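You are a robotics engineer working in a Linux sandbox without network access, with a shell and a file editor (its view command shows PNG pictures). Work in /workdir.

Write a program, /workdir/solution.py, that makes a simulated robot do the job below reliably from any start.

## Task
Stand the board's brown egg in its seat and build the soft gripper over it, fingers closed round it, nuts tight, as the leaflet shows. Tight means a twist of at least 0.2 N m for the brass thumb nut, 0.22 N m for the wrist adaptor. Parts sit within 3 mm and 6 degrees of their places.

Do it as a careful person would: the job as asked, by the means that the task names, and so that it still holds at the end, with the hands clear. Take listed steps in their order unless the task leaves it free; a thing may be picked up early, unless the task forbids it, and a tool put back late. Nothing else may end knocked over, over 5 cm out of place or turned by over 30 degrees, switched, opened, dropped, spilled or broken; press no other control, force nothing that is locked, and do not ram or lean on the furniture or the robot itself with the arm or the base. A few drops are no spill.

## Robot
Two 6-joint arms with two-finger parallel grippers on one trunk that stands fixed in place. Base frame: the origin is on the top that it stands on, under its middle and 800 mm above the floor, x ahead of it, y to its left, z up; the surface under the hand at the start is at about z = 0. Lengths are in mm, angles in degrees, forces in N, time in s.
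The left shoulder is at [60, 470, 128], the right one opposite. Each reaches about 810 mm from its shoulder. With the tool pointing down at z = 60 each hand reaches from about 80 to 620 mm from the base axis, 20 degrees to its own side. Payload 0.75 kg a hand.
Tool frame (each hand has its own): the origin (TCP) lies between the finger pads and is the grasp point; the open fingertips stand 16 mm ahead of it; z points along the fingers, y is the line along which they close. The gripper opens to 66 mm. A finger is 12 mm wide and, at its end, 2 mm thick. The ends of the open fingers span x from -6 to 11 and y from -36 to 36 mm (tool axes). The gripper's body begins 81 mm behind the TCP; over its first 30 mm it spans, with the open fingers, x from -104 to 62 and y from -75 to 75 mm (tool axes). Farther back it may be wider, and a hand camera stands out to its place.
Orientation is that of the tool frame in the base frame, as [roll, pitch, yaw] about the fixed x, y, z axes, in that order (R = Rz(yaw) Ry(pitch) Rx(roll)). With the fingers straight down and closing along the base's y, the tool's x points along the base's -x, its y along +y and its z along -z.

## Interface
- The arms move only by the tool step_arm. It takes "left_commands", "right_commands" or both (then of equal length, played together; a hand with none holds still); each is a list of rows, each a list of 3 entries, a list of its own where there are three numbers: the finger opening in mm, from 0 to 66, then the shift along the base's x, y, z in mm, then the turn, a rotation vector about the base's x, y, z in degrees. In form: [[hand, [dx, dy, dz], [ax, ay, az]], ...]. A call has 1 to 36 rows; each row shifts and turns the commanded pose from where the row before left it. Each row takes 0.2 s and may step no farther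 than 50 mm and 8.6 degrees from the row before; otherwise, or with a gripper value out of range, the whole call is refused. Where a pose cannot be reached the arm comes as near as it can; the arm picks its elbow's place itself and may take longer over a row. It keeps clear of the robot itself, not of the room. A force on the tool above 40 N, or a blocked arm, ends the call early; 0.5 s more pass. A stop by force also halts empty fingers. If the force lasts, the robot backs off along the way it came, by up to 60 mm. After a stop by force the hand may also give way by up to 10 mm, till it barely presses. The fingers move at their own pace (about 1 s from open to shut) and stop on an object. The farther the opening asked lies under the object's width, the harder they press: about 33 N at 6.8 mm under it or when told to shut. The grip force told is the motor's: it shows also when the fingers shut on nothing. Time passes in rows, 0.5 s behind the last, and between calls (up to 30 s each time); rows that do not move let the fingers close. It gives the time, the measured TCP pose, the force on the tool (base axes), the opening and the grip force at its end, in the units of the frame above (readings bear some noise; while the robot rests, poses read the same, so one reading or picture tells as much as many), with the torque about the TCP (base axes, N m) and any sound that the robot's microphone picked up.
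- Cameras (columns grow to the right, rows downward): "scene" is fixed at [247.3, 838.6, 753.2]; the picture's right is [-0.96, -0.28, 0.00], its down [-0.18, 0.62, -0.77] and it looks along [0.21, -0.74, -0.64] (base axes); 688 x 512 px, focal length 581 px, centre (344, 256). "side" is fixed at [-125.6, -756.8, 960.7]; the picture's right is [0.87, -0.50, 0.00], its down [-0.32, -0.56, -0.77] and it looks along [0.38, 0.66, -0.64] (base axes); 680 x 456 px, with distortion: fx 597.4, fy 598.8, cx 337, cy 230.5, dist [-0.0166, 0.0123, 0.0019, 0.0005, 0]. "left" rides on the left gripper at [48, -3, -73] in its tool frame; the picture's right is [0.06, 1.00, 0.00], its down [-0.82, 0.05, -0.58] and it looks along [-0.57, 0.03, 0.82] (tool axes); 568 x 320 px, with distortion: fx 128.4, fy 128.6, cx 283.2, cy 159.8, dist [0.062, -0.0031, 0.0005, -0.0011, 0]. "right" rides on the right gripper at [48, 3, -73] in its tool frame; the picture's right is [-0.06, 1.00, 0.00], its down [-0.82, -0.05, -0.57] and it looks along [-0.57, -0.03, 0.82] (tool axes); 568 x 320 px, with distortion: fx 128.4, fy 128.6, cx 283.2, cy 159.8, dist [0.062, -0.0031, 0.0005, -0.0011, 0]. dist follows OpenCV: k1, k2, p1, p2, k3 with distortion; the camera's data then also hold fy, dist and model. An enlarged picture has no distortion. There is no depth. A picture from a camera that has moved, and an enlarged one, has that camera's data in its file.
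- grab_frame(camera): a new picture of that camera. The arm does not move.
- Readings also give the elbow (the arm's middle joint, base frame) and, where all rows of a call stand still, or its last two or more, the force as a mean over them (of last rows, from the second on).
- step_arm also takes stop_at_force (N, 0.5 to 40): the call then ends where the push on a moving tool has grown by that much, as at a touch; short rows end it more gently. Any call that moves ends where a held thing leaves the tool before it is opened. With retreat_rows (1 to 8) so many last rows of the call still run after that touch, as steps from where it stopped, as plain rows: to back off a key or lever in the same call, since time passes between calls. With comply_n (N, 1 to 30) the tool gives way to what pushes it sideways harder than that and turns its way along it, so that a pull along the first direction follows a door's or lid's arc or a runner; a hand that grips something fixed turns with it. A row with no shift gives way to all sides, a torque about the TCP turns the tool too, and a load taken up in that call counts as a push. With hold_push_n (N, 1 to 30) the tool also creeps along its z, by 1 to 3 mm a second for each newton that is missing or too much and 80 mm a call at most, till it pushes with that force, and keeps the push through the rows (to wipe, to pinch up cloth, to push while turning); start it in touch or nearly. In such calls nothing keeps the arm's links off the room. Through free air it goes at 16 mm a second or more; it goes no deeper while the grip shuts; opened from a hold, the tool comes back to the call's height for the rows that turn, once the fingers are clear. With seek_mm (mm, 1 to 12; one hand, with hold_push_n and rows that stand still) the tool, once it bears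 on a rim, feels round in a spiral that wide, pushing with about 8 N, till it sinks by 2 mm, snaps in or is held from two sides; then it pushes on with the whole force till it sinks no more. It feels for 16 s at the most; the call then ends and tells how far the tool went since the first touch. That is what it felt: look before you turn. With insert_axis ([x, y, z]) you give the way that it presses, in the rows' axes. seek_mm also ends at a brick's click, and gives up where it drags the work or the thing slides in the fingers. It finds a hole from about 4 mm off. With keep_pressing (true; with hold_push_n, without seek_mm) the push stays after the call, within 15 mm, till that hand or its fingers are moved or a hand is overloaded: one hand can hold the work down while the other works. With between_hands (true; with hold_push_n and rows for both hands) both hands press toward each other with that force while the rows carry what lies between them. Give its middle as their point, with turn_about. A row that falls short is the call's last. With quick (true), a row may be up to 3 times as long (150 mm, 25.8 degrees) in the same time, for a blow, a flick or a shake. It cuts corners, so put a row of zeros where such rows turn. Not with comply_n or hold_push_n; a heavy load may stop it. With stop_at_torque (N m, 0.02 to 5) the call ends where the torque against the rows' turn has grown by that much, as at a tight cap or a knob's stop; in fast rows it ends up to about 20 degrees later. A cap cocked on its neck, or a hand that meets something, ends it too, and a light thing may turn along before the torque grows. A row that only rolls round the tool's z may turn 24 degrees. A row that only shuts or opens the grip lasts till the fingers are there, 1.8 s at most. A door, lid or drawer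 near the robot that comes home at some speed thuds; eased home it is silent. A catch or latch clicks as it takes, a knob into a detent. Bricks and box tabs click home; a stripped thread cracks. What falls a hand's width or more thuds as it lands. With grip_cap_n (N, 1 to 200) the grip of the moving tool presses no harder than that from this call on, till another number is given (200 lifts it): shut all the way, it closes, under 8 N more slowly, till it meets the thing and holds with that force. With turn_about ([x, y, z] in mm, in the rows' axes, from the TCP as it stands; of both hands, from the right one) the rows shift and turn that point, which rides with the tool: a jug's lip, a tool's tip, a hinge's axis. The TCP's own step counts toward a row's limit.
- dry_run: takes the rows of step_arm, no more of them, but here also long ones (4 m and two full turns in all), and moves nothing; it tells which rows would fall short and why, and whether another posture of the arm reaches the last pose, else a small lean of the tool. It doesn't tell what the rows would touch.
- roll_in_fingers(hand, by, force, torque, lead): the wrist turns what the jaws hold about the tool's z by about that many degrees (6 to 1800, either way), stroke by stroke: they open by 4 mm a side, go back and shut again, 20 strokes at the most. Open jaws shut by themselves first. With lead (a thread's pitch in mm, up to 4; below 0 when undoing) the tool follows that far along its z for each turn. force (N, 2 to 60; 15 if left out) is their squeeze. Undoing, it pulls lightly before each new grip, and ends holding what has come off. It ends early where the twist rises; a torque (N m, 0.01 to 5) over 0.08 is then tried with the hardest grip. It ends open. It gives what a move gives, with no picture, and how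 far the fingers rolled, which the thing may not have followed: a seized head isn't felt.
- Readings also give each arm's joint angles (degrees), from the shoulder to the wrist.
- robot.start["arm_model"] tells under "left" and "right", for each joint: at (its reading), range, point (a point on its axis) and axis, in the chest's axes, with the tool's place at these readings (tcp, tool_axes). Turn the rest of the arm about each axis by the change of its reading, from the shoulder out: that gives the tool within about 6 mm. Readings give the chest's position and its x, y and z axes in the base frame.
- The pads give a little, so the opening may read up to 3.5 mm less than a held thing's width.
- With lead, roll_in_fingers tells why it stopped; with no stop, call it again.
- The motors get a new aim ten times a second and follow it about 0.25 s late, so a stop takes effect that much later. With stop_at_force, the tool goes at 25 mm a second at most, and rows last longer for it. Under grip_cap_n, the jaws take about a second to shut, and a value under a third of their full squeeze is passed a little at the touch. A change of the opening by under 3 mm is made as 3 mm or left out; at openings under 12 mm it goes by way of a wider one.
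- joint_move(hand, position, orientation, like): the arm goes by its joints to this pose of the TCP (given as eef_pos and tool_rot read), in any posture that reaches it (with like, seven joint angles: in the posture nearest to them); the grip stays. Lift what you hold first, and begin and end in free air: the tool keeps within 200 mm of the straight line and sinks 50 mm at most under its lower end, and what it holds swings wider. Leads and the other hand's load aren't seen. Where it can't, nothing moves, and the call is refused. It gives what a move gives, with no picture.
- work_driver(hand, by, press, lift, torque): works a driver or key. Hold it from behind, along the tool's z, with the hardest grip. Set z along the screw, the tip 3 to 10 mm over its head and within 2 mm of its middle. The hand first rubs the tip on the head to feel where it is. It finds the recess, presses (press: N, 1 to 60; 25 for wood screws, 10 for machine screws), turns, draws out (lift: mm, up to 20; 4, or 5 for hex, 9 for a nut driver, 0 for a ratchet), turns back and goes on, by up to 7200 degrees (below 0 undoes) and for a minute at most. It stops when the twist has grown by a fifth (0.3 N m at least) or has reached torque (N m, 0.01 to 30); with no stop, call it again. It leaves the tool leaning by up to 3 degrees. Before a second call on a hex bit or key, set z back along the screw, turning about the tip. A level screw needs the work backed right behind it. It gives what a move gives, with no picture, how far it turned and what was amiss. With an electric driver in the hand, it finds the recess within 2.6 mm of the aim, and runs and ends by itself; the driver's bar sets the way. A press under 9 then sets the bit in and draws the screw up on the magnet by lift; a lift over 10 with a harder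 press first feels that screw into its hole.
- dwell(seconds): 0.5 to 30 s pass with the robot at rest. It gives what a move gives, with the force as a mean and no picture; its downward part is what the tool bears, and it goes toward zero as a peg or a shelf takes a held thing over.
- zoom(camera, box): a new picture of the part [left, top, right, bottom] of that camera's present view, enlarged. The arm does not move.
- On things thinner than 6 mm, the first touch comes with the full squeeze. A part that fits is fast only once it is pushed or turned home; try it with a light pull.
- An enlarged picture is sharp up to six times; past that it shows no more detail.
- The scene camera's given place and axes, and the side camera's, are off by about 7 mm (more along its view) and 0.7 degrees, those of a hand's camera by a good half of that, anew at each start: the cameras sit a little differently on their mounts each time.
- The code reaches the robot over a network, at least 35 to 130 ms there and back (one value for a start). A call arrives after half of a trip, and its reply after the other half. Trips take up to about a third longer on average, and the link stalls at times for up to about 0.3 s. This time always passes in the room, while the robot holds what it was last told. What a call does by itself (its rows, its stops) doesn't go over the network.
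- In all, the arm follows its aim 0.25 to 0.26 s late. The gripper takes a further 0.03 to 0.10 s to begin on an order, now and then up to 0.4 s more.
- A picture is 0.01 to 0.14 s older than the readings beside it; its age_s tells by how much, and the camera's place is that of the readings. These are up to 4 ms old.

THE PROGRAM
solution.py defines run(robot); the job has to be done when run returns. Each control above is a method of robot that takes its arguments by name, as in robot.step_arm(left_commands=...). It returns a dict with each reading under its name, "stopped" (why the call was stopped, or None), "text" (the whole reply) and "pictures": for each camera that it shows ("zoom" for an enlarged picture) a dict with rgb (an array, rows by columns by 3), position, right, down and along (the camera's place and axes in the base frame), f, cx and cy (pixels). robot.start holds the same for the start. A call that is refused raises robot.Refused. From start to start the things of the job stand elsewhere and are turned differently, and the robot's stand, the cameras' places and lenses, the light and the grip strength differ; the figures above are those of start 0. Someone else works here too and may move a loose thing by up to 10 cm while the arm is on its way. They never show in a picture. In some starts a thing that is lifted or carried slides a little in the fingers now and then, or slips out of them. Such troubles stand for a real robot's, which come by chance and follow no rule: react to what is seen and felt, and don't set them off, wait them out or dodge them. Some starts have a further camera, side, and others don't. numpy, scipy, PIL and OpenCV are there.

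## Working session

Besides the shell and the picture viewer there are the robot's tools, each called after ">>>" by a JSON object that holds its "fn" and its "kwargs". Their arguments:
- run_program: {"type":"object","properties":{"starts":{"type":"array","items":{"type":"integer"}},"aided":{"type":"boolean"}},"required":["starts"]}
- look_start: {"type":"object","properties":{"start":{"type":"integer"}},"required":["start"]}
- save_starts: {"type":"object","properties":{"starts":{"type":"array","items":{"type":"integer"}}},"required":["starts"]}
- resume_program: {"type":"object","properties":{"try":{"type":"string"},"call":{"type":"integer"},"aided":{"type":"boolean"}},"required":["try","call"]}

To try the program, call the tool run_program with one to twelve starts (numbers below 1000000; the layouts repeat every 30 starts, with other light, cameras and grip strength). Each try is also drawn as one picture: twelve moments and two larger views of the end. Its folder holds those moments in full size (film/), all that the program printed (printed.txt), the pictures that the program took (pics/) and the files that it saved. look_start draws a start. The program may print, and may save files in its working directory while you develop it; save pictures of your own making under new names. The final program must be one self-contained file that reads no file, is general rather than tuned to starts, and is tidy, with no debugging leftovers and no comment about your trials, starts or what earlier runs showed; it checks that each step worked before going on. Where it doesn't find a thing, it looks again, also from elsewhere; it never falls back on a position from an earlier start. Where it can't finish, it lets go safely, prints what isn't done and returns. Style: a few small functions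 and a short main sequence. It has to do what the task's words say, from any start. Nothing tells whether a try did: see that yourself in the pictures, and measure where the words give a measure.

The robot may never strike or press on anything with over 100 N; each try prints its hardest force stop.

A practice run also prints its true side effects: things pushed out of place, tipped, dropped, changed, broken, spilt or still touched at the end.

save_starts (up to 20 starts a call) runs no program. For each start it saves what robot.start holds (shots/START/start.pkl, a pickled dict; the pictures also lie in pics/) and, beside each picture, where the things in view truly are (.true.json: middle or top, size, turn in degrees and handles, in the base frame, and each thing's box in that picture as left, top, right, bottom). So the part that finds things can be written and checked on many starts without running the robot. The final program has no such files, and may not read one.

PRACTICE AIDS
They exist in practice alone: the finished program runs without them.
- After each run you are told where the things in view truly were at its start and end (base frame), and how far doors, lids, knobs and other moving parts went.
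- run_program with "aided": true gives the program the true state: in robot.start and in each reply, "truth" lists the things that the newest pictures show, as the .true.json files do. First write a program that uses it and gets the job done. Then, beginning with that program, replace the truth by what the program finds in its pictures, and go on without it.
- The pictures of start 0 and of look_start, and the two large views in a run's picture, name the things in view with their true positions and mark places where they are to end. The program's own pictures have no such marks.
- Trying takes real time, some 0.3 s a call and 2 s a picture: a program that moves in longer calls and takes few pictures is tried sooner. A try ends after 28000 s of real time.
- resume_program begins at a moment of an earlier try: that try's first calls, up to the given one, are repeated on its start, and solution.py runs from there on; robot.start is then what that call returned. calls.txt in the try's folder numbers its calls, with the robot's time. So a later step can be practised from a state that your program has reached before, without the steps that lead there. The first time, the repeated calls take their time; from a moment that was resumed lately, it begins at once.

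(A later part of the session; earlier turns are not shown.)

```bash
cd /workdir; grep -v "jaws\|see.*True" runs/035_start16/log.txt | cut -c1-330 | head -120
```

```text
   see 206 left palm False score 0.00 seen 0 sur 0 step [0. 0. 0. 0. 0. 0.] doubt [0.3 0.3 0.5 0.2 0.2 0.1]
   see 209 left stand False score 0.00 seen 0 sur 0 step [0. 0. 0. 0. 0. 0.] doubt [0.4 0.2 0.7 0.1 0.1 0.1]
   see 209 left palm False score 0.00 seen 0 sur 0 step [0. 0. 0. 0. 0. 0.] doubt [0.3 0.4 0.7 0.2 0.2 0.2]
confirm nut calls 204-210 t 244 cpu 2.2 [-114.6  293.4    7.7] tilt 1
plan nut calls 210-210 t 244 cpu 0.2 left theta 20 tilt 19 rest None
   see 212 left palm False score 0.00 seen 0 sur 0 step [0. 0. 0. 0. 0. 0.] doubt [0.4 0.4 0.5 0.2 0.2 0.2]
   see 217 left stand False score 0.00 seen 0 sur 0 step [0. 0. 0. 0. 0. 0.] doubt [0.4 0.2 0.4 0.1 0.1 0.1]
   see 217 left palm False score 0.00 seen 0 sur 0 step [0. 0. 0. 0. 0. 0.] doubt [0.4 0.4 0.5 0.2 0.2 0.1]
pick nut calls 210-221 t 258 cpu 0.8 back 50 width 24.4 off [-0.2  0.  -1.3  0.1 -0.3  0.1]
bring calls 225-233 t 270 cpu 1.0 
    align 233-237 [ 0.4 -0.   0.1  0.  -0.6 -0.2] doubt [0.2 0.2 0.8 0.6 0.6 0.1]
    enter False -0.1,0.2,0.2|-2  0.3,0.2,-0.6|-0  0.3,0.1,-0.7|-1  0.3,0.1,-0.7|-2  0.3,0.1,-0.7|-2  0.3,0.0,-0.7|-2  0.3,0.0,-0.7|-3  0.2,-0.1,-0.7|-2  0.3,0.2,-2.0|-0  0.2,0.1,-2.0|-1  -0.8,0.3,-1.7|-1  -1.1,0.0,-2.1|-2  1.6,0.1,-2.2|-1  1.6,0.1,-2.2|-5
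    press 252 2 {'seek_mm': 3} went [ 1.   1.7 -9.8] err [-0.5 -0.7 -1.4  0.9  0.4  0.5] F [ 0.9 -2.2  1.8] mean [2.88, -4.15, 4.57] w 24.4 t 8.3 (left hand): it sank and bears again, or is held from two sides; the commanded pose is now th
    press 253 2 {} went [ 0.1  0.  -0.1] err [-0.6 -0.5 -1.4  1.3  0.5  0.2] F [ 0.5 -2.2  3. ] mean [1.49, -3.41, 5.41] w 24.4 t 1.8 
release calls 253-259 t 298 cpu 0.0 
CHECKPOINT 259
    stroke left worth 14.9 lean 10 angle 150
    stroke right worth 1.1 lean 32 angle 38
   send 260 left 35 rows from [  59.3   24.2   52.4  -15.4   90.1 -141.3] to [ 57.   45.9  12.1 -13.2 119.   69.8] miss [  1.6  -1.    3.   -3.1  -4.  -96.1] F [ 1.9 -3.6 -0.5] None time: 302.4 | left_eef_pos: [378.6, 46.4, 255.8] | left_tool_rot: [164.7, -0.9, 102.9] | left_wrist_force: [1.9, -3.6, -0.5] | left_wrist_torque: [0
   send 261 left 16 rows from [ 58.6  44.9  15.  -16.3 115.  -26.3] to [ 57.   45.9  12.1 -13.2 119.   69.8] miss [  0.7   1.1  -0.8  -1.7   0.5 -30. ] F [-1.1  3.3 -0.2] None time: 305.4 | left_eef_pos: [376.1, 54.4, 251.3] | left_tool_rot: [172.1, 10.4, 169.1] | left_wrist_force: [-1.1, 3.3, -0.2] | left_wrist_torque: [-0.06, 
```

```bash
cd /workdir; ls; wc -l src/*; cat build.py; cat src/a_geometry.py src/b_shapes.py
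```

```text
build.py
dev
lay.py
pics
runs
sheet.py
shots
solution.py
src
start0
  134 src/a_geometry.py
  232 src/b_shapes.py
  258 src/c_vision.py
   76 src/d_belief.py
  238 src/e_arm.py
   82 src/f_space.py
  235 src/g_cell.py
  136 src/h_parts.py
  300 src/i_handling.py
   18 src/j_job.py
 1709 total
import glob,sys,os
here=os.path.dirname(os.path.abspath(__file__))
code=''.join(open(f).read() for f in sorted(glob.glob(here+'/src/[a-z]_*.py'))).rstrip()+'\n'
open(here+'/dev/sol.py','w').write(code)
if len(sys.argv)>1:
    extra=''.join('\n\n'+open(here+'/dev/'+f).read() for f in sys.argv[1:] if f!='final')
    open(here+'/solution.py','w').write(code+extra)
"""Builds the soft gripper on its trial stand, round the board's egg.

Every thing is a small model of edges and convex solids. The models are fitted to the edges in the camera
pictures, and one Kalman filter keeps the places of the things together with the errors of arms and cameras.
Lengths are in mm, angles in degrees, and poses are 4 x 4 matrices, often stacked.
"""
from collections import namedtuple
from functools import lru_cache
from itertools import islice

import cv2
import numpy as np
from scipy.sparse.csgraph import dijkstra
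from scipy.spatial import ConvexHull
from scipy.spatial.transform import Rotation

cv2.setNumThreads(1)
X, Y, Z = np.eye(3)
norm = np.linalg.norm


class Setback(Exception):
    """A step did not work out. It may be tried again."""


# ---------------------------------------------------------------------------------------------- geometry

def unit(v):
    return v / np.maximum(norm(v, axis=-1, keepdims=True), 1e-12)


def angle(a, b):
    return np.degrees(np.arccos(np.clip((unit(a) * unit(b)).sum(-1), -1, 1)))


def frame(axes, at):
    T = np.zeros(np.broadcast_shapes(np.shape(axes)[:-2], np.shape(at)[:-1]) + (4, 4))
    T[..., :3, :3], T[..., :3, 3], T[..., 3, 3] = axes, at, 1
    return T


def pose(turn=(0, 0, 0), at=(0, 0, 0)):
    """The pose with this rotation vector and this origin."""
    axes = Rotation.from_rotvec(np.reshape(turn, (-1, 3)), degrees=True).as_matrix()
    return frame(axes.reshape(np.shape(turn) + (3,)), at)


def about(axis, degrees):
    return pose(np.multiply.outer(degrees, axis))


def along(axis, distance):
    return frame(np.eye(3), np.multiply.outer(distance, axis))


def inv(T):
    axes = T[..., :3, :3].swapaxes(-1, -2)
    return frame(axes, -(axes @ T[..., :3, 3:])[..., 0])


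def move(T, points):
    if np.ndim(points) == 1:
        return T[..., :3, :3] @ points + T[..., :3, 3]
    return points @ T[..., :3, :3].swapaxes(-1, -2) + T[..., None, :3, 3]


def twist(T):
    """Origin and rotation vector of a pose, as six numbers."""
    turn = Rotation.from_matrix(T[..., :3, :3].reshape(-1, 3, 3)).as_rotvec(degrees=True)
    return np.concatenate([T[..., :3, 3], turn.reshape(T.shape[:-2] + (3,))], -1)


def untwist(six):
    return pose(six[..., 3:], six[..., :3])


def adjoint(T):
    """Carries a small twist from the frame T to the frame that T is given in."""
    axes = T[:3, :3]
    return np.block([[axes, np.radians(np.cross(T[:3, 3], axes.T).T)], [np.zeros((3, 3)), axes]])


def swing(a, b):
    """The smallest turn that takes direction a to direction b."""
    return pose(unit(np.cross(a, b) + 1e-9 * X) * np.expand_dims(angle(a, b), -1))


def pivot(point, T):
    """The motion T, carried out about a point."""
    return pose(at=point) @ T @ pose(at=-np.asarray(point))


def spread(*sigmas):
    return np.diag(np.square(np.hstack(sigmas)).astype(float))


def combine(a, b):
    """All products of two stacks of poses."""
    return (a.reshape(-1, 1, 4, 4) @ b.reshape(1, -1, 4, 4)).reshape(-1, 4, 4)


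def directions(count):
    """Up, down, and directions spread evenly between."""
    k = np.arange(count)
    return move(about(Z, 137.5 * k) @ about(Y, np.degrees(np.arccos(1 - 2 * k / (count - 1)))), Z)


def arc(radius, first=0, last=330, at=(0, 0), step=30):
    a = np.radians(np.linspace(first, last, int(np.ceil(abs(last - first) / step)) + 1))
    return np.c_[np.cos(a), np.sin(a)] * radius + at


def turned(outline, degrees):
    return np.asarray(outline, float) @ about(Z, degrees)[:2, :2].T


def thrice(outline):
    return np.vstack([turned(outline, a) for a in (0, 120, 240)])


def rect(x0, x1, y0, y1):
    return np.array([[x0, y0], [x1, y0], [x1, y1], [x0, y1]], float)


def grid(area, step, z=0):
    """Points all over a rect."""
    xs, ys = (np.arange(a, b, step) for a, b in zip(area[0], area[2]))
    return np.stack(np.meshgrid(xs, ys, z, indexing='ij'), -1).reshape(-1, 3)


def within(area, points):
    return ((points[..., :2] > area[0]) & (points[..., :2] < area[2])).all(-1)


# ------------------------------------------------------------------------------------------------ shapes

class Shape:
    """Edges to look for, and convex solids that hide things and must not be hit."""

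    def __init__(self, step=1.0):
        self.step = step
        self.edges = np.zeros((0, 10))  # point, tangent, outward, length
        self.rounds = np.zeros((0, 7))  # axis x and y, radius, z, normal r and z, length
        self.corners, self.faces, self.tints = [], [], []

    def line(self, a, b, outward):
        a, b = np.array([a, b], float)
        count = max(1, round(norm(b - a) / self.step))
        points = a + (np.arange(count)[:, None] + .5) / count * (b - a)
        rest = np.r_[unit(b - a), unit(np.array(outward, float)), norm(b - a) / count]
        self.edges = np.vstack([self.edges, np.c_[points, np.tile(rest, (count, 1))]])
        return self

    def circle(self, radius, z, outward, at=(0, 0)):
        count = max(16, round(2 * np.pi * radius / self.step))
        ray = move(about(Z, np.arange(count) * 360 / count), X)
        self.edges = np.vstack([self.edges, np.c_[
            ray * radius + (*at, z), np.cross(Z, ray), unit(outward[0] * ray + outward[1] * Z),
            np.full(count, 2 * np.pi * radius / count)]])
        return self

    def hole(self, radius, z, side, at=(0, 0)):
        return self.circle(radius, z, (0, side), at)

    def solid(self, points, tint=None):
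        hull = ConvexHull(points)
        self.corners.append(hull.points[hull.vertices])
        self.faces.append(hull.equations[np.unique(hull.equations.round(3) + 0., True, axis=0)[1]])
        self.tints.append(tint)
        return self

    def block(self, outline, z0, z1, tint=None):
        return self.solid([(*p, z) for p in outline for z in (z0, z1)], tint)

    def rim(self, outline, z0, z1):
        """The edges of a plate whose outline runs anticlockwise."""
        points = outline[norm(outline - np.roll(outline, 1, 0), axis=1) > 1e-3]
        after = np.roll(points, -1, 0)
        normals = turned(unit(after - points), -90)
        for p, q, n, before in zip(points, after, normals, np.roll(normals, 1, 0)):
            self.line((*p, z0), (*q, z0), (*n, -1)).line((*p, z1), (*q, z1), (*n, 1))
            if n @ before < .8:
                self.line((*p, z0), (*p, z1), (*(n + before), 0))
        return self

    def plate(self, outline, z0, z1, tint=None):
        return self.rim(outline, z0, z1).block(outline, z0, z1, tint)

    def lathe(self, profile, tint=None, at=(0, 0), rims=(-1,)):
        """A convex body of revolution. The profile lists radius and height from the bottom up."""
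        profile = np.array(profile, float)
        for a, b in zip(profile, profile[1:]):
            count = max(1, round(norm(b - a) / self.step))
            points = a + (np.arange(count)[:, None] + .5) / count * (b - a)
            rest = np.r_[turned(unit(b - a), -90), norm(b - a) / count]
            self.rounds = np.vstack([self.rounds, np.c_[np.tile(at, (count, 1)), points,
                                                        np.tile(rest, (count, 1))]])
        for i in rims:
            self.circle(*profile[i], (1, -1 if i == 0 else 1), at)
        kept = profile[np.unique(np.linspace(0, len(profile) - 1, 7).round().astype(int))]
        return self.solid([(*p, z) for radius, z in kept for p in arc(radius, at=at)], tint)

    def rod(self, radius, z0, z1, tint=None, at=(0, 0), rims=(0, -1)):
        return self.lathe([(radius, z0), (radius, z1)], tint, at, rims)

    def pin(self, radius, z0, z1, tint=None, at=(0, 0), taper=(1, 1)):
        return self.lathe([(radius, z0), (radius, z1 - taper[1]), (radius - taper[0], z1)], tint, at)

    def done(self, middle=None):
        most = max(map(len, self.faces))
        self.planes = np.array([np.resize(f, (most, 4)) for f in self.faces], np.float32)
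        middles = [(c.min(0) + c.max(0)) / 2 for c in self.corners]
        self.balls = np.array([(*m, norm(c - m, axis=1).max()) for m, c in zip(middles, self.corners)])
        self.points = np.vstack(self.corners)
        self.middle = Z * ((self.points[:, 2].min() + self.points[:, 2].max()) / 2 if middle is None else middle)
        self.radius = norm(self.points - self.middle, axis=1).max()
        return self

    def hides(self, points, eye):
        """Which of the points the solids hide from the eye."""
        rays, middles = eye - points, self.balls[:, :3]
        t = np.clip((middles @ rays.T - (points * rays).sum(1)) / (rays * rays).sum(1), 0, 1)
        miss = points + t[..., None] * rays - middles[:, None]
        solid, i = np.nonzero((miss * miss).sum(2) < self.balls[:, 3:] ** 2)
        planes = self.planes[solid]
        a = np.einsum('nkj,nj->nk', planes[..., :3], points[i].astype(np.float32)) + planes[..., 3]
        b = (self.planes[..., :3] @ eye + self.planes[..., 3])[solid]
        t = a / np.where(abs(a - b) < 1e-9, -1e-9, a - b)
        hit = np.where(a > b, t, 0).max(1, initial=0) < np.where(a > b, 1, t).min(1, initial=1)
        return np.bincount(i[hit], minlength=len(points)) > 0

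    def outline(self, eye):
        """Points on the edges and contours that the eye sees, with outward normals and seen lengths."""
        points, tangents, outward = np.split(self.edges[:, :9], 3, 1)
        across = np.cross(tangents, unit(points - eye))
        across *= np.where((across * outward).sum(1) < 0, -1, 1)[:, None]
        found = [(points, unit(across), self.edges[:, 9] * norm(across, axis=1), outward)]
        x, y, radius, z, nr, nz, length = self.rounds.T
        cos = (nr * radius + nz * (z - eye[2])) / np.maximum(nr * np.hypot(eye[0] - x, eye[1] - y), 1e-9)
        seen = abs(cos) < .995
        for side in (1, -1):
            a = np.arctan2(eye[1] - y, eye[0] - x) + side * np.arccos(np.clip(cos, -1, 1))
            c, s = np.cos(a), np.sin(a)
            points, normals = np.c_[x + radius * c, y + radius * s, z], np.c_[nr * c, nr * s, nz]
            lengths = length * norm(np.cross(np.c_[-nz * c, -nz * s, nr], unit(points - eye)), axis=1)
            found.append((points[seen], normals[seen], lengths[seen], normals[seen]))
        points, normals, lengths, outward = map(np.concatenate, zip(*found))
        seen = ~self.hides(points + .25 * outward, eye)
        return points[seen], normals[seen], lengths[seen]


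class Squashed(Shape):
    """A soft shape, pressed to a share of its width across a direction."""

    def __init__(self, shape, across, share):
        vars(self).update(vars(shape))
        self.press = np.eye(3) - (1 - share) * np.outer(across, across)

    def outline(self, eye):
        undo = np.linalg.inv(self.press)
        points, normals, lengths = super().outline(undo @ eye)
        return points @ self.press, unit(normals @ undo), lengths


class Ovoid(Shape):
    """One smooth body of revolution, whose contour is traced evenly from any side."""

    def outline(self, eye):
        normals = move(swing(Z, eye - self.middle) @ about(Z, np.arange(0, 360, 2.5)), X)
        for _ in range(3):
            radius, z = (np.interp(normals[:, 2], self.rounds[:, 5], self.rounds[:, k]) for k in (2, 3))
            points = np.c_[radius[:, None] * unit(normals[:, :2]), z]
            normals = unit(np.cross(np.cross(eye - points, normals), eye - points))
        return points, normals, norm(points - np.roll(points, 1, 0), axis=1)


POSTS = thrice([(70, 0)])
RACK_SLOTS = [(100, y) for y in (-256, -200, -144)]
BOARD_EDGE, FOAM_EDGE, EGG_REST = rect(-115, 144.5, -300, 300), rect(-122, 298, -307, 404), (-80.3, 258)


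def add_board(shape):
    """The board with its rack, egg rest and mat. The origin lies on the board, under the middle of the stand."""
    shape.plate(BOARD_EDGE, -8, 0).plate(FOAM_EDGE, -23, -8).plate(rect(120, 126, -285, -115), 0, 122, 'metal')
    shape.circle(23, 14, (1, 1), EGG_REST).hole(19, 14, 1, EGG_REST)
    for a in range(0, 360, 60):
        shape.block(np.r_[arc(23, a, a + 60), arc(21, a, a + 60, step=60)] + EGG_REST, 0, 14, 'metal')
    ends = [-285] + [y + side for _, y in RACK_SLOTS for side in (-11.25, 11.25)] + [-115]
    for a, b in zip(ends[::2], ends[1::2]):
        shape.plate(rect(74, 120, a, b), 116, 122, 'metal')
    return shape


def add_stand(shape):
    foot = np.vstack([arc(18, 0, 345, post, 15) for post in POSTS] + [arc(56, 0, 345, step=15)])
    shape.plate(foot[ConvexHull(foot).vertices], 0, 12, 'metal').pin(4.8, 12, 22, 'metal')
    for post in POSTS:
        shape.rod(8, 12, 152, 'metal', post).pin(4, 152, 174, 'metal', post)
    return shape


def egg_shape():
    a = np.linspace(.01, np.pi - .01, 120)
    up = -np.cos(a)
    profile = np.c_[21.5 * np.sin(a) * (1 - .09 * up - .02 * up * up), 28.5 * (1 + up)]
    return Ovoid(9).lathe(profile, 'shell', rims=()).done()


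def palm_shape():
    shape, tine = Shape(1.5), np.array([(32, -16), (56, -16), (56, -10.5), (52, -6.5), (28.8, -6.5)])
    fork = turned(np.vstack([tine, tine[::-1] * (1, -1)]), 60)
    shape.rim(thrice(np.vstack([arc(12, -90, 90, (70, 0), 20), arc(35.8, 19.6, 33.4), fork,
                                arc(35.8, 86.6, 100.4)])), 0, 8).block(arc(28.8), 0, 8, 'white')
    for a, post in zip((0, 120, 240), POSTS):
        shape.block(turned([*arc(12, -90, 90, (70, 0), 45), (0, 12), (0, -12)], a), 0, 8, 'white')
        shape.hole(4.6, 8, 1, post)
        for side in (1, -1):
            shape.block(turned(np.r_[tine[1:4], [(15, -6.5), (15, -16)]] * (1, side), a + 60), 0, 8, 'white')
    return shape.rod(9, 8, 32, 'white').pin(4, 32, 58).done(6)


def manifold_shape():
    shape = Shape(1.5).block(arc(22), 0, 12, 'white').hole(4.8, 12, 1)
    shape.rim(thrice(np.vstack([arc(11, -90, 90, (40, 0), 20), arc(22, 30, 90, step=15)])), 0, 12)
    for a in (0, 120, 240):
        shape.block(turned([*arc(11, -90, 90, (40, 0), 45), (0, 11), (0, -11)], a), 0, 12, 'white')
        shape.hole(5.1, 12, 1, turned((40, 0), a))
    return shape.done()


def finger_shape():
    """The block and barb of a bellows finger. The bellows hang below and curl toward -x."""
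    shape = Shape().plate(rect(-10.7, 10.7, -13.5, 13.5), 0, 16, 'white').pin(4, 16, 35, 'brass', taper=(1.5, 3))
    return shape.solid([(x + dx, y, z) for x, z in ((0, -10), (-3, -60), (-22, -107))
                        for dx in (-10, 10) for y in (-11, 11)], 'white').done()


@lru_cache(64)
def jaws_shape(opening):
    """The two fingers of a hand in the tool frame, with the parts of the hand that its camera sees."""
    shape = Shape()
    for side in (1, -1):
        def place(*points):
            return (np.array(points, float) + (0, opening / 2, 0)) * (1, side, 1)
        near, far, heel, back, root = place((9.03, -.1, 15.25), (-.81, -.1, 15.25), (9.03, 1.6, 15.25),
                                            (21.01, 27.74, -44), (-26.32, 7.11, -55))
        shape.line(near, far, (0, -side, 1)).line(near, heel, (1, 0, 1))
        shape.line(heel, back, (1, side, .5)).line(far, root, (-1, -side, 0))
        shape.solid([near, far, heel, far + heel - near, back, root, *place((22, 5.5, -44), (-26, 23, -55))],
                    'black')
        shape.solid(place(*[(x, y, z) for x, z in arc(10.8, 0, 345, (17.83, -51.81), 15) for y in (6, 45)]))
        shape.solid(place(*[(x, y, z) for x in (-26, 20) for y in (7, 45) for z in (-50, -80)]))
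    return shape.block(rect(-60, 25, -90, 90), -90, -70).done()


BOARD, STAND = add_board(Shape(3)).done(), add_stand(Shape(2)).done()
STATION = add_stand(add_board(Shape(4))).done()
EGG, PALM, MANIFOLD, FINGER = egg_shape(), palm_shape(), manifold_shape(), finger_shape()
SEAT = Shape().rod(17.9, 0, 27.9, 'black').hole(16.5, 27.9, 1).hole(5.2, 0, -1).done()
NUT = Shape(.7).rod(7.95, .2, 5.3, 'brass').rod(12.7, 5.3, 14.8, 'brass').hole(4.45, 14.8, 1).hole(4.45, .2, -1).done()
RING = Shape(.5).rod(8, .3, 9.7, 'blue').hole(4.35, 9.7, 1).hole(4.35, .3, -1).done()
ADAPTOR = Shape().rod(21, .3, 17.5, 'metal').rod(20.2, 17.5, 29.8, 'metal', rims=(-1,)).rod(6.85, 29.8, 32.7, 'brass')
ADAPTOR = ADAPTOR.pin(3.45, 32.7, 44.7, 'brass', taper=(1, 2)).hole(4.4, .3, -1).done(16)
COUPLING = Shape(.6).rod(7.4, .3, 13.7, 'metal').rod(7.9, 13.7, 25.6, 'blue').hole(4.65, .3, -1).done(18)
```

```bash
cd /workdir; cat src/c_vision.py src/d_belief.py
```

```text
# ------------------------------------------------------------------------------------------------ vision

Marks = namedtuple('Marks', 'points normals weights pixels across gain')
Fit = namedtuple('Fit', 'pose step info score seen')

# Middle and spread of the logarithms of brightness, red over green and green over blue, next to the board's.
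TINTS = {'blue': ((-.3, -.85, -.7), (2.5, .55, .55)), 'brass': ((-.4, .1, 1), (2, .4, .6)),
         'shell': ((.15, .2, .2), (1, .12, .18)), 'black': ((-1.4, -.18, -.18), (1.05, .14, .16)),
         'white': ((.85, -.16, -.11), (.6, .08, .1)), 'metal': ((.4, -.18, -.15), (.9, .1, .13))}


class View:
    """A picture, with the pose that its camera had and the shapes that stood about."""

    def __init__(self, picture):
        self.rgb, self.dist = picture['rgb'], picture.get('dist')
        self.focal = np.array([picture['f'], picture.get('fy', picture['f'])])
        self.centre = np.array([picture['cx'], picture['cy']]) - .5
        self.size = np.array(self.rgb.shape[1::-1])
        self.image = cv2.GaussianBlur(np.sqrt(self.rgb.astype(np.float32) + 4) * 16, (0, 0), .8)
        u, _, vt = np.linalg.svd(np.array([picture[k] for k in ('right', 'down', 'along')]).T)
        self.told = frame(u @ vt, picture['position'])
        self.pose, self.blockers, self.maps = self.told, [], {}

    def project(self, points):
        """The pixels of points in the camera's frame."""
        flat = points[..., :2] / np.maximum(points[..., 2:], 1e-3)
        if self.dist is not None:
            k1, k2, p1, p2, k3 = self.dist
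            r2, a, b = np.minimum((flat ** 2).sum(-1, keepdims=True), 9), flat[..., :1], flat[..., 1:]
            flat = flat * (1 + k1 * r2 + k2 * r2 ** 2 + k3 * r2 ** 3) + np.concatenate(
                [2 * p1 * a * b + p2 * (r2 + 2 * a * a), p1 * (r2 + 2 * b * b) + 2 * p2 * a * b], -1)
        return flat * self.focal + self.centre

    def pixel(self, points):
        return self.project(move(inv(self.pose), points))

    def ray(self, pixel):
        """The direction in which a pixel of an enlarged picture looks."""
        return self.pose[:3, :3] @ unit(np.r_[(pixel - self.centre) / self.focal, 1])

    def inside(self, pixels, margin=2):
        return ((pixels > margin) & (pixels < self.size - 1 - margin)).all(-1)

    def marks(self, shape, T, owner=None, blocked=True):
        """Where the edges of a shape at pose T would show."""
        eye, local = self.pose[:3, 3], inv(self.pose) @ T
        points, normals, lengths = shape.outline(move(inv(T), eye))
        seen = move(local, points)
        keep = np.flatnonzero(self.inside(self.project(seen)) & (seen[:, 2] > 15))
        for other, body, place in self.blockers:
            if blocked and other is not owner:
                probes = move(inv(place) @ T, points[keep] + .4 * normals[keep])
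                origin = move(inv(place), eye)
                keep = keep[~body.hides(probes + .6 * unit(origin - probes), origin)]
        seen, outward = seen[keep], normals[keep] @ local[:3, :3].T
        pixels = self.project(seen)
        tangent = (self.project(seen + .05 * np.cross(outward, unit(seen))) - pixels) / .05
        across = unit(tangent[:, ::-1] * (1, -1))
        gain = ((self.project(seen + .05 * outward) - pixels) / .05 * across).sum(1)
        weights = np.minimum(lengths[keep] * norm(tangent, axis=1), 4) / 4
        return Marks(points[keep], normals[keep], weights, pixels, across * np.sign(gain)[:, None], abs(gain))

    def shows(self, points, owner=None):
        """Which of the points are in the picture, and not hidden."""
        seen = self.inside(self.pixel(points)) & (move(inv(self.pose), points)[:, 2] > 15)
        for other, body, place in self.blockers:
            if other is not owner:
                seen[seen] = ~body.hides(move(inv(place), points[seen]), move(inv(place), self.pose[:3, 3]))
        return seen

    def peaks(self, marks, reach):
        """Offsets and strengths of the four best picture edges across each mark."""
        steps = np.arange(-reach - 1, reach + 1.01, .5)
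        grid = marks.pixels[:, None] + steps[:, None] * marks.across[:, None]
        sideways = marks.across[:, None, ::-1] * (-1.5, 1.5)
        profile = sum(cv2.remap(self.image, (grid + k * sideways).astype(np.float32), None, cv2.INTER_LINEAR,
                                borderMode=cv2.BORDER_REPLICATE) for k in (-1, 0, 1)) / 3
        slope = norm(profile[:, 2:] - profile[:, :-2], axis=2)
        a, b, c = slope[:, :-2], slope[:, 1:-1], slope[:, 2:]
        peak = (b > a) & (b >= c)
        offsets = steps[2:-2] + peak * .25 * (a - c) / np.minimum(a - 2 * b + c, -1e-6)
        strengths = peak * (b * b / (b * b + 49)) ** 1.5
        best = np.argsort(-strengths / (1 + (steps[2:-2] / reach) ** 2), axis=1)[:, :4]
        return np.take_along_axis(offsets, best, 1), np.take_along_axis(strengths, best, 1)

    def edge_maps(self, shrink):
        """The strength of the edges in eight directions, in a shrunken copy of the picture."""
        if shrink not in self.maps:
            image = cv2.resize(self.image, None, fx=1 / shrink, fy=1 / shrink, interpolation=cv2.INTER_AREA)
            gx, gy = (cv2.Sobel(image, -1, *d, scale=1 / 8) for d in ((1, 0), (0, 1)))
            xx, yy, xy = (gx * gx).sum(2), (gy * gy).sum(2), (gx * gy).sum(2)
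            maps = []
            for a in np.arange(8, dtype=np.float32) * np.pi / 8:
                power = xx * np.cos(a) ** 2 + yy * np.sin(a) ** 2 + xy * np.sin(2 * a)
                edge = cv2.GaussianBlur((power / (xx + yy + 1e-6)) ** 3 * power / (power + 25), (0, 0), .8)
                maps.append(edge - .7 * cv2.blur(edge, (11, 11)))
            self.maps[shrink] = np.array(maps)
        return self.maps[shrink]

    def support(self, pixels, across, shrink):
        """The edge strength at these pixels, across these directions."""
        maps = self.edge_maps(shrink)
        u, v = np.moveaxis(((pixels + .5) / shrink).astype(int), -1, 0)
        way = np.round(np.arctan2(across[..., 1], across[..., 0]) / np.pi * 8).astype(int) % 8
        return maps[way, v.clip(0, maps.shape[1] - 1), u.clip(0, maps.shape[2] - 1)] * self.inside(pixels)

    def tint(self, name):
        """How well each pixel has this tint."""
        if name not in self.maps:
            logs = np.log((cv2.blur(self.rgb, (3, 3)) + 6.) / (self.camera.board_colour() + 6), dtype=np.float32)
            features = np.dstack([logs.mean(2), logs[..., :2] - logs[..., 1:]])
            middle, width = np.float32(TINTS[name])
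            self.maps[name] = np.exp(-np.square(np.square((features - middle) / width)).sum(2))
        return self.maps[name]

    def paint(self, shape, T):
        """A picture that numbers the tints which a shape at pose T would show."""
        labels = np.full(self.rgb.shape[:2], 255, np.uint8)
        for k in np.argsort(-norm(move(T, shape.balls[:, :3]) - self.pose[:3, 3], axis=1)):
            corners = move(inv(self.pose) @ T, shape.corners[k])
            if shape.tints[k] and corners[:, 2].min() > 5:
                outline = cv2.convexHull(self.project(corners).round().astype(np.int32))
                cv2.fillConvexPoly(labels, outline, list(TINTS).index(shape.tints[k]))
        return labels

    def likeness(self, shape, T):
        """The share of a shape's picture that has the tints it should have."""
        labels = self.paint(shape, T)
        shares = [self.tint(name)[labels == k] for k, name in enumerate(TINTS) if name in shape.tints]
        return sum(share.sum() for share in shares) / (sum(map(len, shares)) + 1)

    def patches(self, name, centres, radius):
        """How much more of a tint there is on balls of this radius than round them, known things aside."""
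        alike = [k for k, other in enumerate(TINTS) if other == name or {name, other} == {'white', 'metal'}]
        known = np.any([np.isin(self.paint(shape, T), alike) for _, shape, T in self.blockers], 0)
        table = cv2.integral(self.tint(name) * (1 - cv2.dilate(known.astype(np.uint8), np.ones((5, 5)))))
        seen, sums = move(inv(self.pose), centres), []
        for size in (.7, 1.1, 1.9):
            half = size * radius * self.focal / np.maximum(seen[:, 2:], 30)
            (u0, v0), (u1, v1) = [(self.project(seen) + 1 + k * half).astype(int).clip(0, self.size).T for k in (-1, 1)]
            sums.append((table[v1, u1] - table[v0, u1] - table[v1, u0] + table[v0, u0], (u1 - u0) * (v1 - v0)))
        inner, outer = sums[0], np.subtract(sums[2], sums[1])
        return inner[0] / np.maximum(inner[1], 1) - .4 * outer[0] / np.maximum(outer[1], 1)

    def slide(self, marks, reach):
        """The shift of up to reach pixels that lays the marks on the picture's edges, and how well."""
        shrink = int(np.clip(np.ceil(reach / 12), 1, 4))
        steps = np.arange(-(reach // shrink), reach // shrink + 1) * shrink
        shifts = np.stack(np.meshgrid(steps, steps), -1).reshape(-1, 2)
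        few = slice(None, None, len(marks.weights) // 200 + 1)
        weights = marks.weights[few]
        scores = self.support(marks.pixels[few] + shifts[:, None], marks.across[few], shrink) @ weights
        scores *= (1 - .15 * (shifts ** 2).sum(1) / reach ** 2) / weights.sum()
        return shifts[scores.argmax()], scores.max()


def attraction(offsets, strengths, expected, sigma):
    """How far the nearby edges draw each mark, and how sure it is that there is one."""
    weights = strengths * np.exp(-.5 * ((offsets - expected[:, None]) / sigma) ** 2)
    total = weights.sum(1)
    return (weights * offsets).sum(1) / np.maximum(total, 1e-9) - expected, total / (total + .12)


def sensitivity(marks):
    """Pixels that each mark moves across its edge for a twist of the shape."""
    return np.c_[marks.normals, np.radians(np.cross(marks.points, marks.normals))] * marks.gain[:, None]


def refine(shape, start, doubt, views, owner=None, widths=(4, 2, 1), guess=None, slack=0.01):
    """Fits a shape to the edges in the views. Its pose is start, with the covariance doubt.

    Each view may also be off by a shift of about slack (mm), and may show the shape a little too fat or too big.
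    """
    size = 6 + 4 * len(views)
    x, prior = np.zeros(size), np.zeros((size, size))
    x[:6], prior[:6, :6] = 0 if guess is None else guess, np.linalg.inv(doubt + 1e-8 * np.eye(6))
    prior[6:, 6:] = np.linalg.inv(spread(*[(slack, slack, .12, .25 / shape.radius)] * len(views)))
    for width in widths:
        rows = []
        for i, view in enumerate(views):
            marks = view.marks(shape, start @ untwist(x[:6]), owner)
            if len(marks.weights) > 5:
                slope, own = np.zeros((len(marks.weights), size)), slice(6 + 4 * i, 10 + 4 * i)
                outward = ((marks.pixels - marks.pixels.mean(0)) * marks.across).sum(1)
                slope[:, :6] = sensitivity(marks)
                slope[:, own] = np.c_[marks.across * marks.gain[:, None], marks.gain + 2, outward]
                marks = marks._replace(pixels=marks.pixels + marks.across * (slope[:, own] @ x[own])[:, None])
                rows.append((slope, marks.weights, *view.peaks(marks, int(2.5 * width + 1))))
        if not rows:
            return Fit(start, np.zeros(6), np.zeros((6, 6)), 0, 0)
        slope, weights, offsets, strengths = map(np.concatenate, zip(*rows))
        step = np.zeros(size)
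        for k in range(8):
            sigma = width * (1 - .05 * k)
            pull, sure = attraction(offsets, strengths, slope @ step, sigma)
            weighted = slope.T * weights * sure / max(sigma, 1) ** 2
            info = weighted @ slope + prior
            step += np.linalg.solve(info, weighted @ pull - prior @ (x + step)) * (1.5 if 0 < k < 6 else 1)
        x += step
    sure = attraction(offsets, strengths, slope @ step, 1)[1]
    info = info[:6, :6] - info[:6, 6:] @ np.linalg.solve(info[6:, 6:], info[6:, :6]) - prior[:6, :6]
    return Fit(start @ untwist(x[:6]), x[:6], info, weights @ sure / weights.sum(), weights.sum())


def track(shape, start, doubt, view, owner=None):
    """Fits a shape in one view, searching as widely as the doubt about its pose calls for."""
    marks = view.marks(shape, start, owner)
    if len(marks.weights) < 6:
        return Fit(start, np.zeros(6), np.zeros((6, 6)), 0, 0)
    slope = sensitivity(marks)
    blur = np.sqrt(np.average(((slope @ doubt) * slope).sum(1), weights=marks.weights))
    widths = [w for w in (4, 2.5) if w < 1.5 * blur] + [1.6, 1]
    draws = np.random.default_rng(0).multivariate_normal(np.zeros(6), doubt, 12 * (blur > 4), 'ignore')
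    guesses = []
    for guess in np.r_[np.zeros((1, 6)), draws, -draws][:25 * (blur > 2)]:
        marks = view.marks(shape, start @ untwist(guess), owner)
        if len(marks.weights) > 5:
            slope = sensitivity(marks)
            shift, score = view.slide(marks, int(min(3.5 * blur, 60)))
            gain = doubt @ (slope.T * marks.weights)
            guesses.append((score, guess + np.linalg.solve(gain @ slope + np.eye(6), gain @ marks.across @ shift)))
    guesses = [None] + [guess for _, guess in sorted(guesses, key=lambda g: -g[0])[:3]]
    fits = [refine(shape, start, doubt, [view], owner, widths, guess) for guess in guesses]
    return max(fits, key=lambda fit: fit.score - .003 * surprise(fit, doubt))


def identify(shape, turns, centre, views, owner=None):
    """Tries a shape in all these turns near a point. Gives the weight of the evidence, and the best fit."""
    guesses = []
    for T in pose(at=centre) @ turns @ pose(at=-shape.middle):
        info, pull, total = .02 * np.eye(3), np.zeros(3), 0
        for view in views:
            marks, axes = view.marks(shape, T, owner, blocked=False), view.pose[:3, :2]
            if len(marks.weights) > 5:
                scale = view.focal[0] / norm(view.pose[:3, 3] - centre)
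                shift, score = view.slide(marks, int((5 + shape.radius / 6) * scale) + 1)
                info, pull = info + axes @ axes.T, pull + axes @ shift / scale
                total += score * marks.weights.sum() ** .5
        guesses.append((total, pose(at=np.linalg.solve(info, pull)) @ T))
    found = []
    for _, T in sorted(guesses, key=lambda guess: -guess[0])[:6]:
        widths = [w for w in (8, 6, 4) if w < (1.2 + shape.radius / 12) * scale_of(views, centre)] + [2.5, 1.5, 1]
        fit = refine(shape, T, loose(shape.middle, 4, 15), views, owner, widths, slack=1.5)
        likeness = np.mean([view.likeness(shape, fit.pose) for view in views])
        found.append(((fit.score + .5 * likeness - .7) * fit.seen ** .5, fit, likeness))
    return max(found, key=lambda item: item[0])


def scale_of(views, point):
    """The pixels to a millimetre at a point."""
    return np.mean([view.focal[0] / norm(view.pose[:3, 3] - point) for view in views])


def surprise(fit, doubt):
    return fit.step @ np.linalg.solve(doubt + 1e-6 * np.eye(6), fit.step)


# ------------------------------------------------------------------------------------------------ belief

class Thing:
    """Something rigid, placed in the frame of its parent, or in the base frame."""

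    def __init__(self, shape, local, parent=None):
        self.shape, self.local, self.parent, self.span = shape, local, parent, slice(0)

    def world(self):
        return self.local if self.parent is None else self.parent.world() @ self.local

    def slope(self):
        return np.eye(6)

    def nudge(self, step):
        self.local = self.local @ untwist(step)


class Belief:
    """A Kalman filter over the errors of all things, arms and cameras."""

    def __init__(self):
        self.nodes, self.cov = [], np.zeros((0, 0))

    def reset(self, node, doubt):
        """Takes a node in, or forgets what was learnt about its errors."""
        if node not in self.nodes:
            self.nodes.append(node)
            node.span = slice(len(self.cov), len(self.cov) + len(doubt))
            self.cov = np.pad(self.cov, (0, len(doubt)))
        self.cov[node.span] = self.cov[:, node.span] = 0
        return self.loosen(node, doubt)

    def loosen(self, node, doubt):
        self.cov[node.span, node.span] += doubt
        return node

    def slope(self, thing, other):
        """How the pose of a thing, seen from another, depends on all the errors."""
        slope, back = np.zeros((6, len(self.cov))), inv(thing.world())
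        for node, sign in ((thing, 1), (other, -1)):
            while node is not None:
                slope[:, node.span] += sign * adjoint(back @ node.world()) @ node.slope()
                node = node.parent
        return slope

    def doubt(self, thing, other):
        slope = self.slope(thing, other)
        return slope @ self.cov @ slope.T

    def learn(self, thing, camera, fit):
        """Takes in a fit that started from the present belief. No fit counts as exact."""
        slope, doubt = self.slope(thing, camera), self.doubt(thing, camera)
        floor = np.linalg.inv(np.eye(6) + fit.info @ loose(thing.shape.middle, .1, 12 / thing.shape.radius))
        pull = floor @ (fit.info @ fit.step + np.linalg.solve(doubt + 1e-8 * np.eye(6), fit.step))
        gain = self.cov @ slope.T @ np.linalg.inv(np.eye(6) + floor @ fit.info @ doubt)
        self.cov = self.cov - gain @ floor @ fit.info @ slope @ self.cov
        self.cov = (self.cov + self.cov.T) / 2
        for node in self.nodes:
            node.nudge(gain[node.span] @ pull)

    def adopt(self, thing, parent):
        """From now on the thing moves with this parent."""
        slope = self.slope(thing, parent)
        rows = slope @ self.cov
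        self.cov[thing.span], self.cov[:, thing.span] = rows, rows.T
        self.cov[thing.span, thing.span] = rows @ slope.T
        thing.local, thing.parent = inv(np.eye(4) if parent is None else parent.world()) @ thing.world(), parent


def loose(where, shift, turn):
    """The covariance of a pose that may shift, and may turn about a point or in a frame."""
    carry = adjoint(where if np.ndim(where) == 2 else pose(at=where))
    return carry @ spread(np.broadcast_to(shift, 3), np.broadcast_to(turn, 3)) @ carry.T
```

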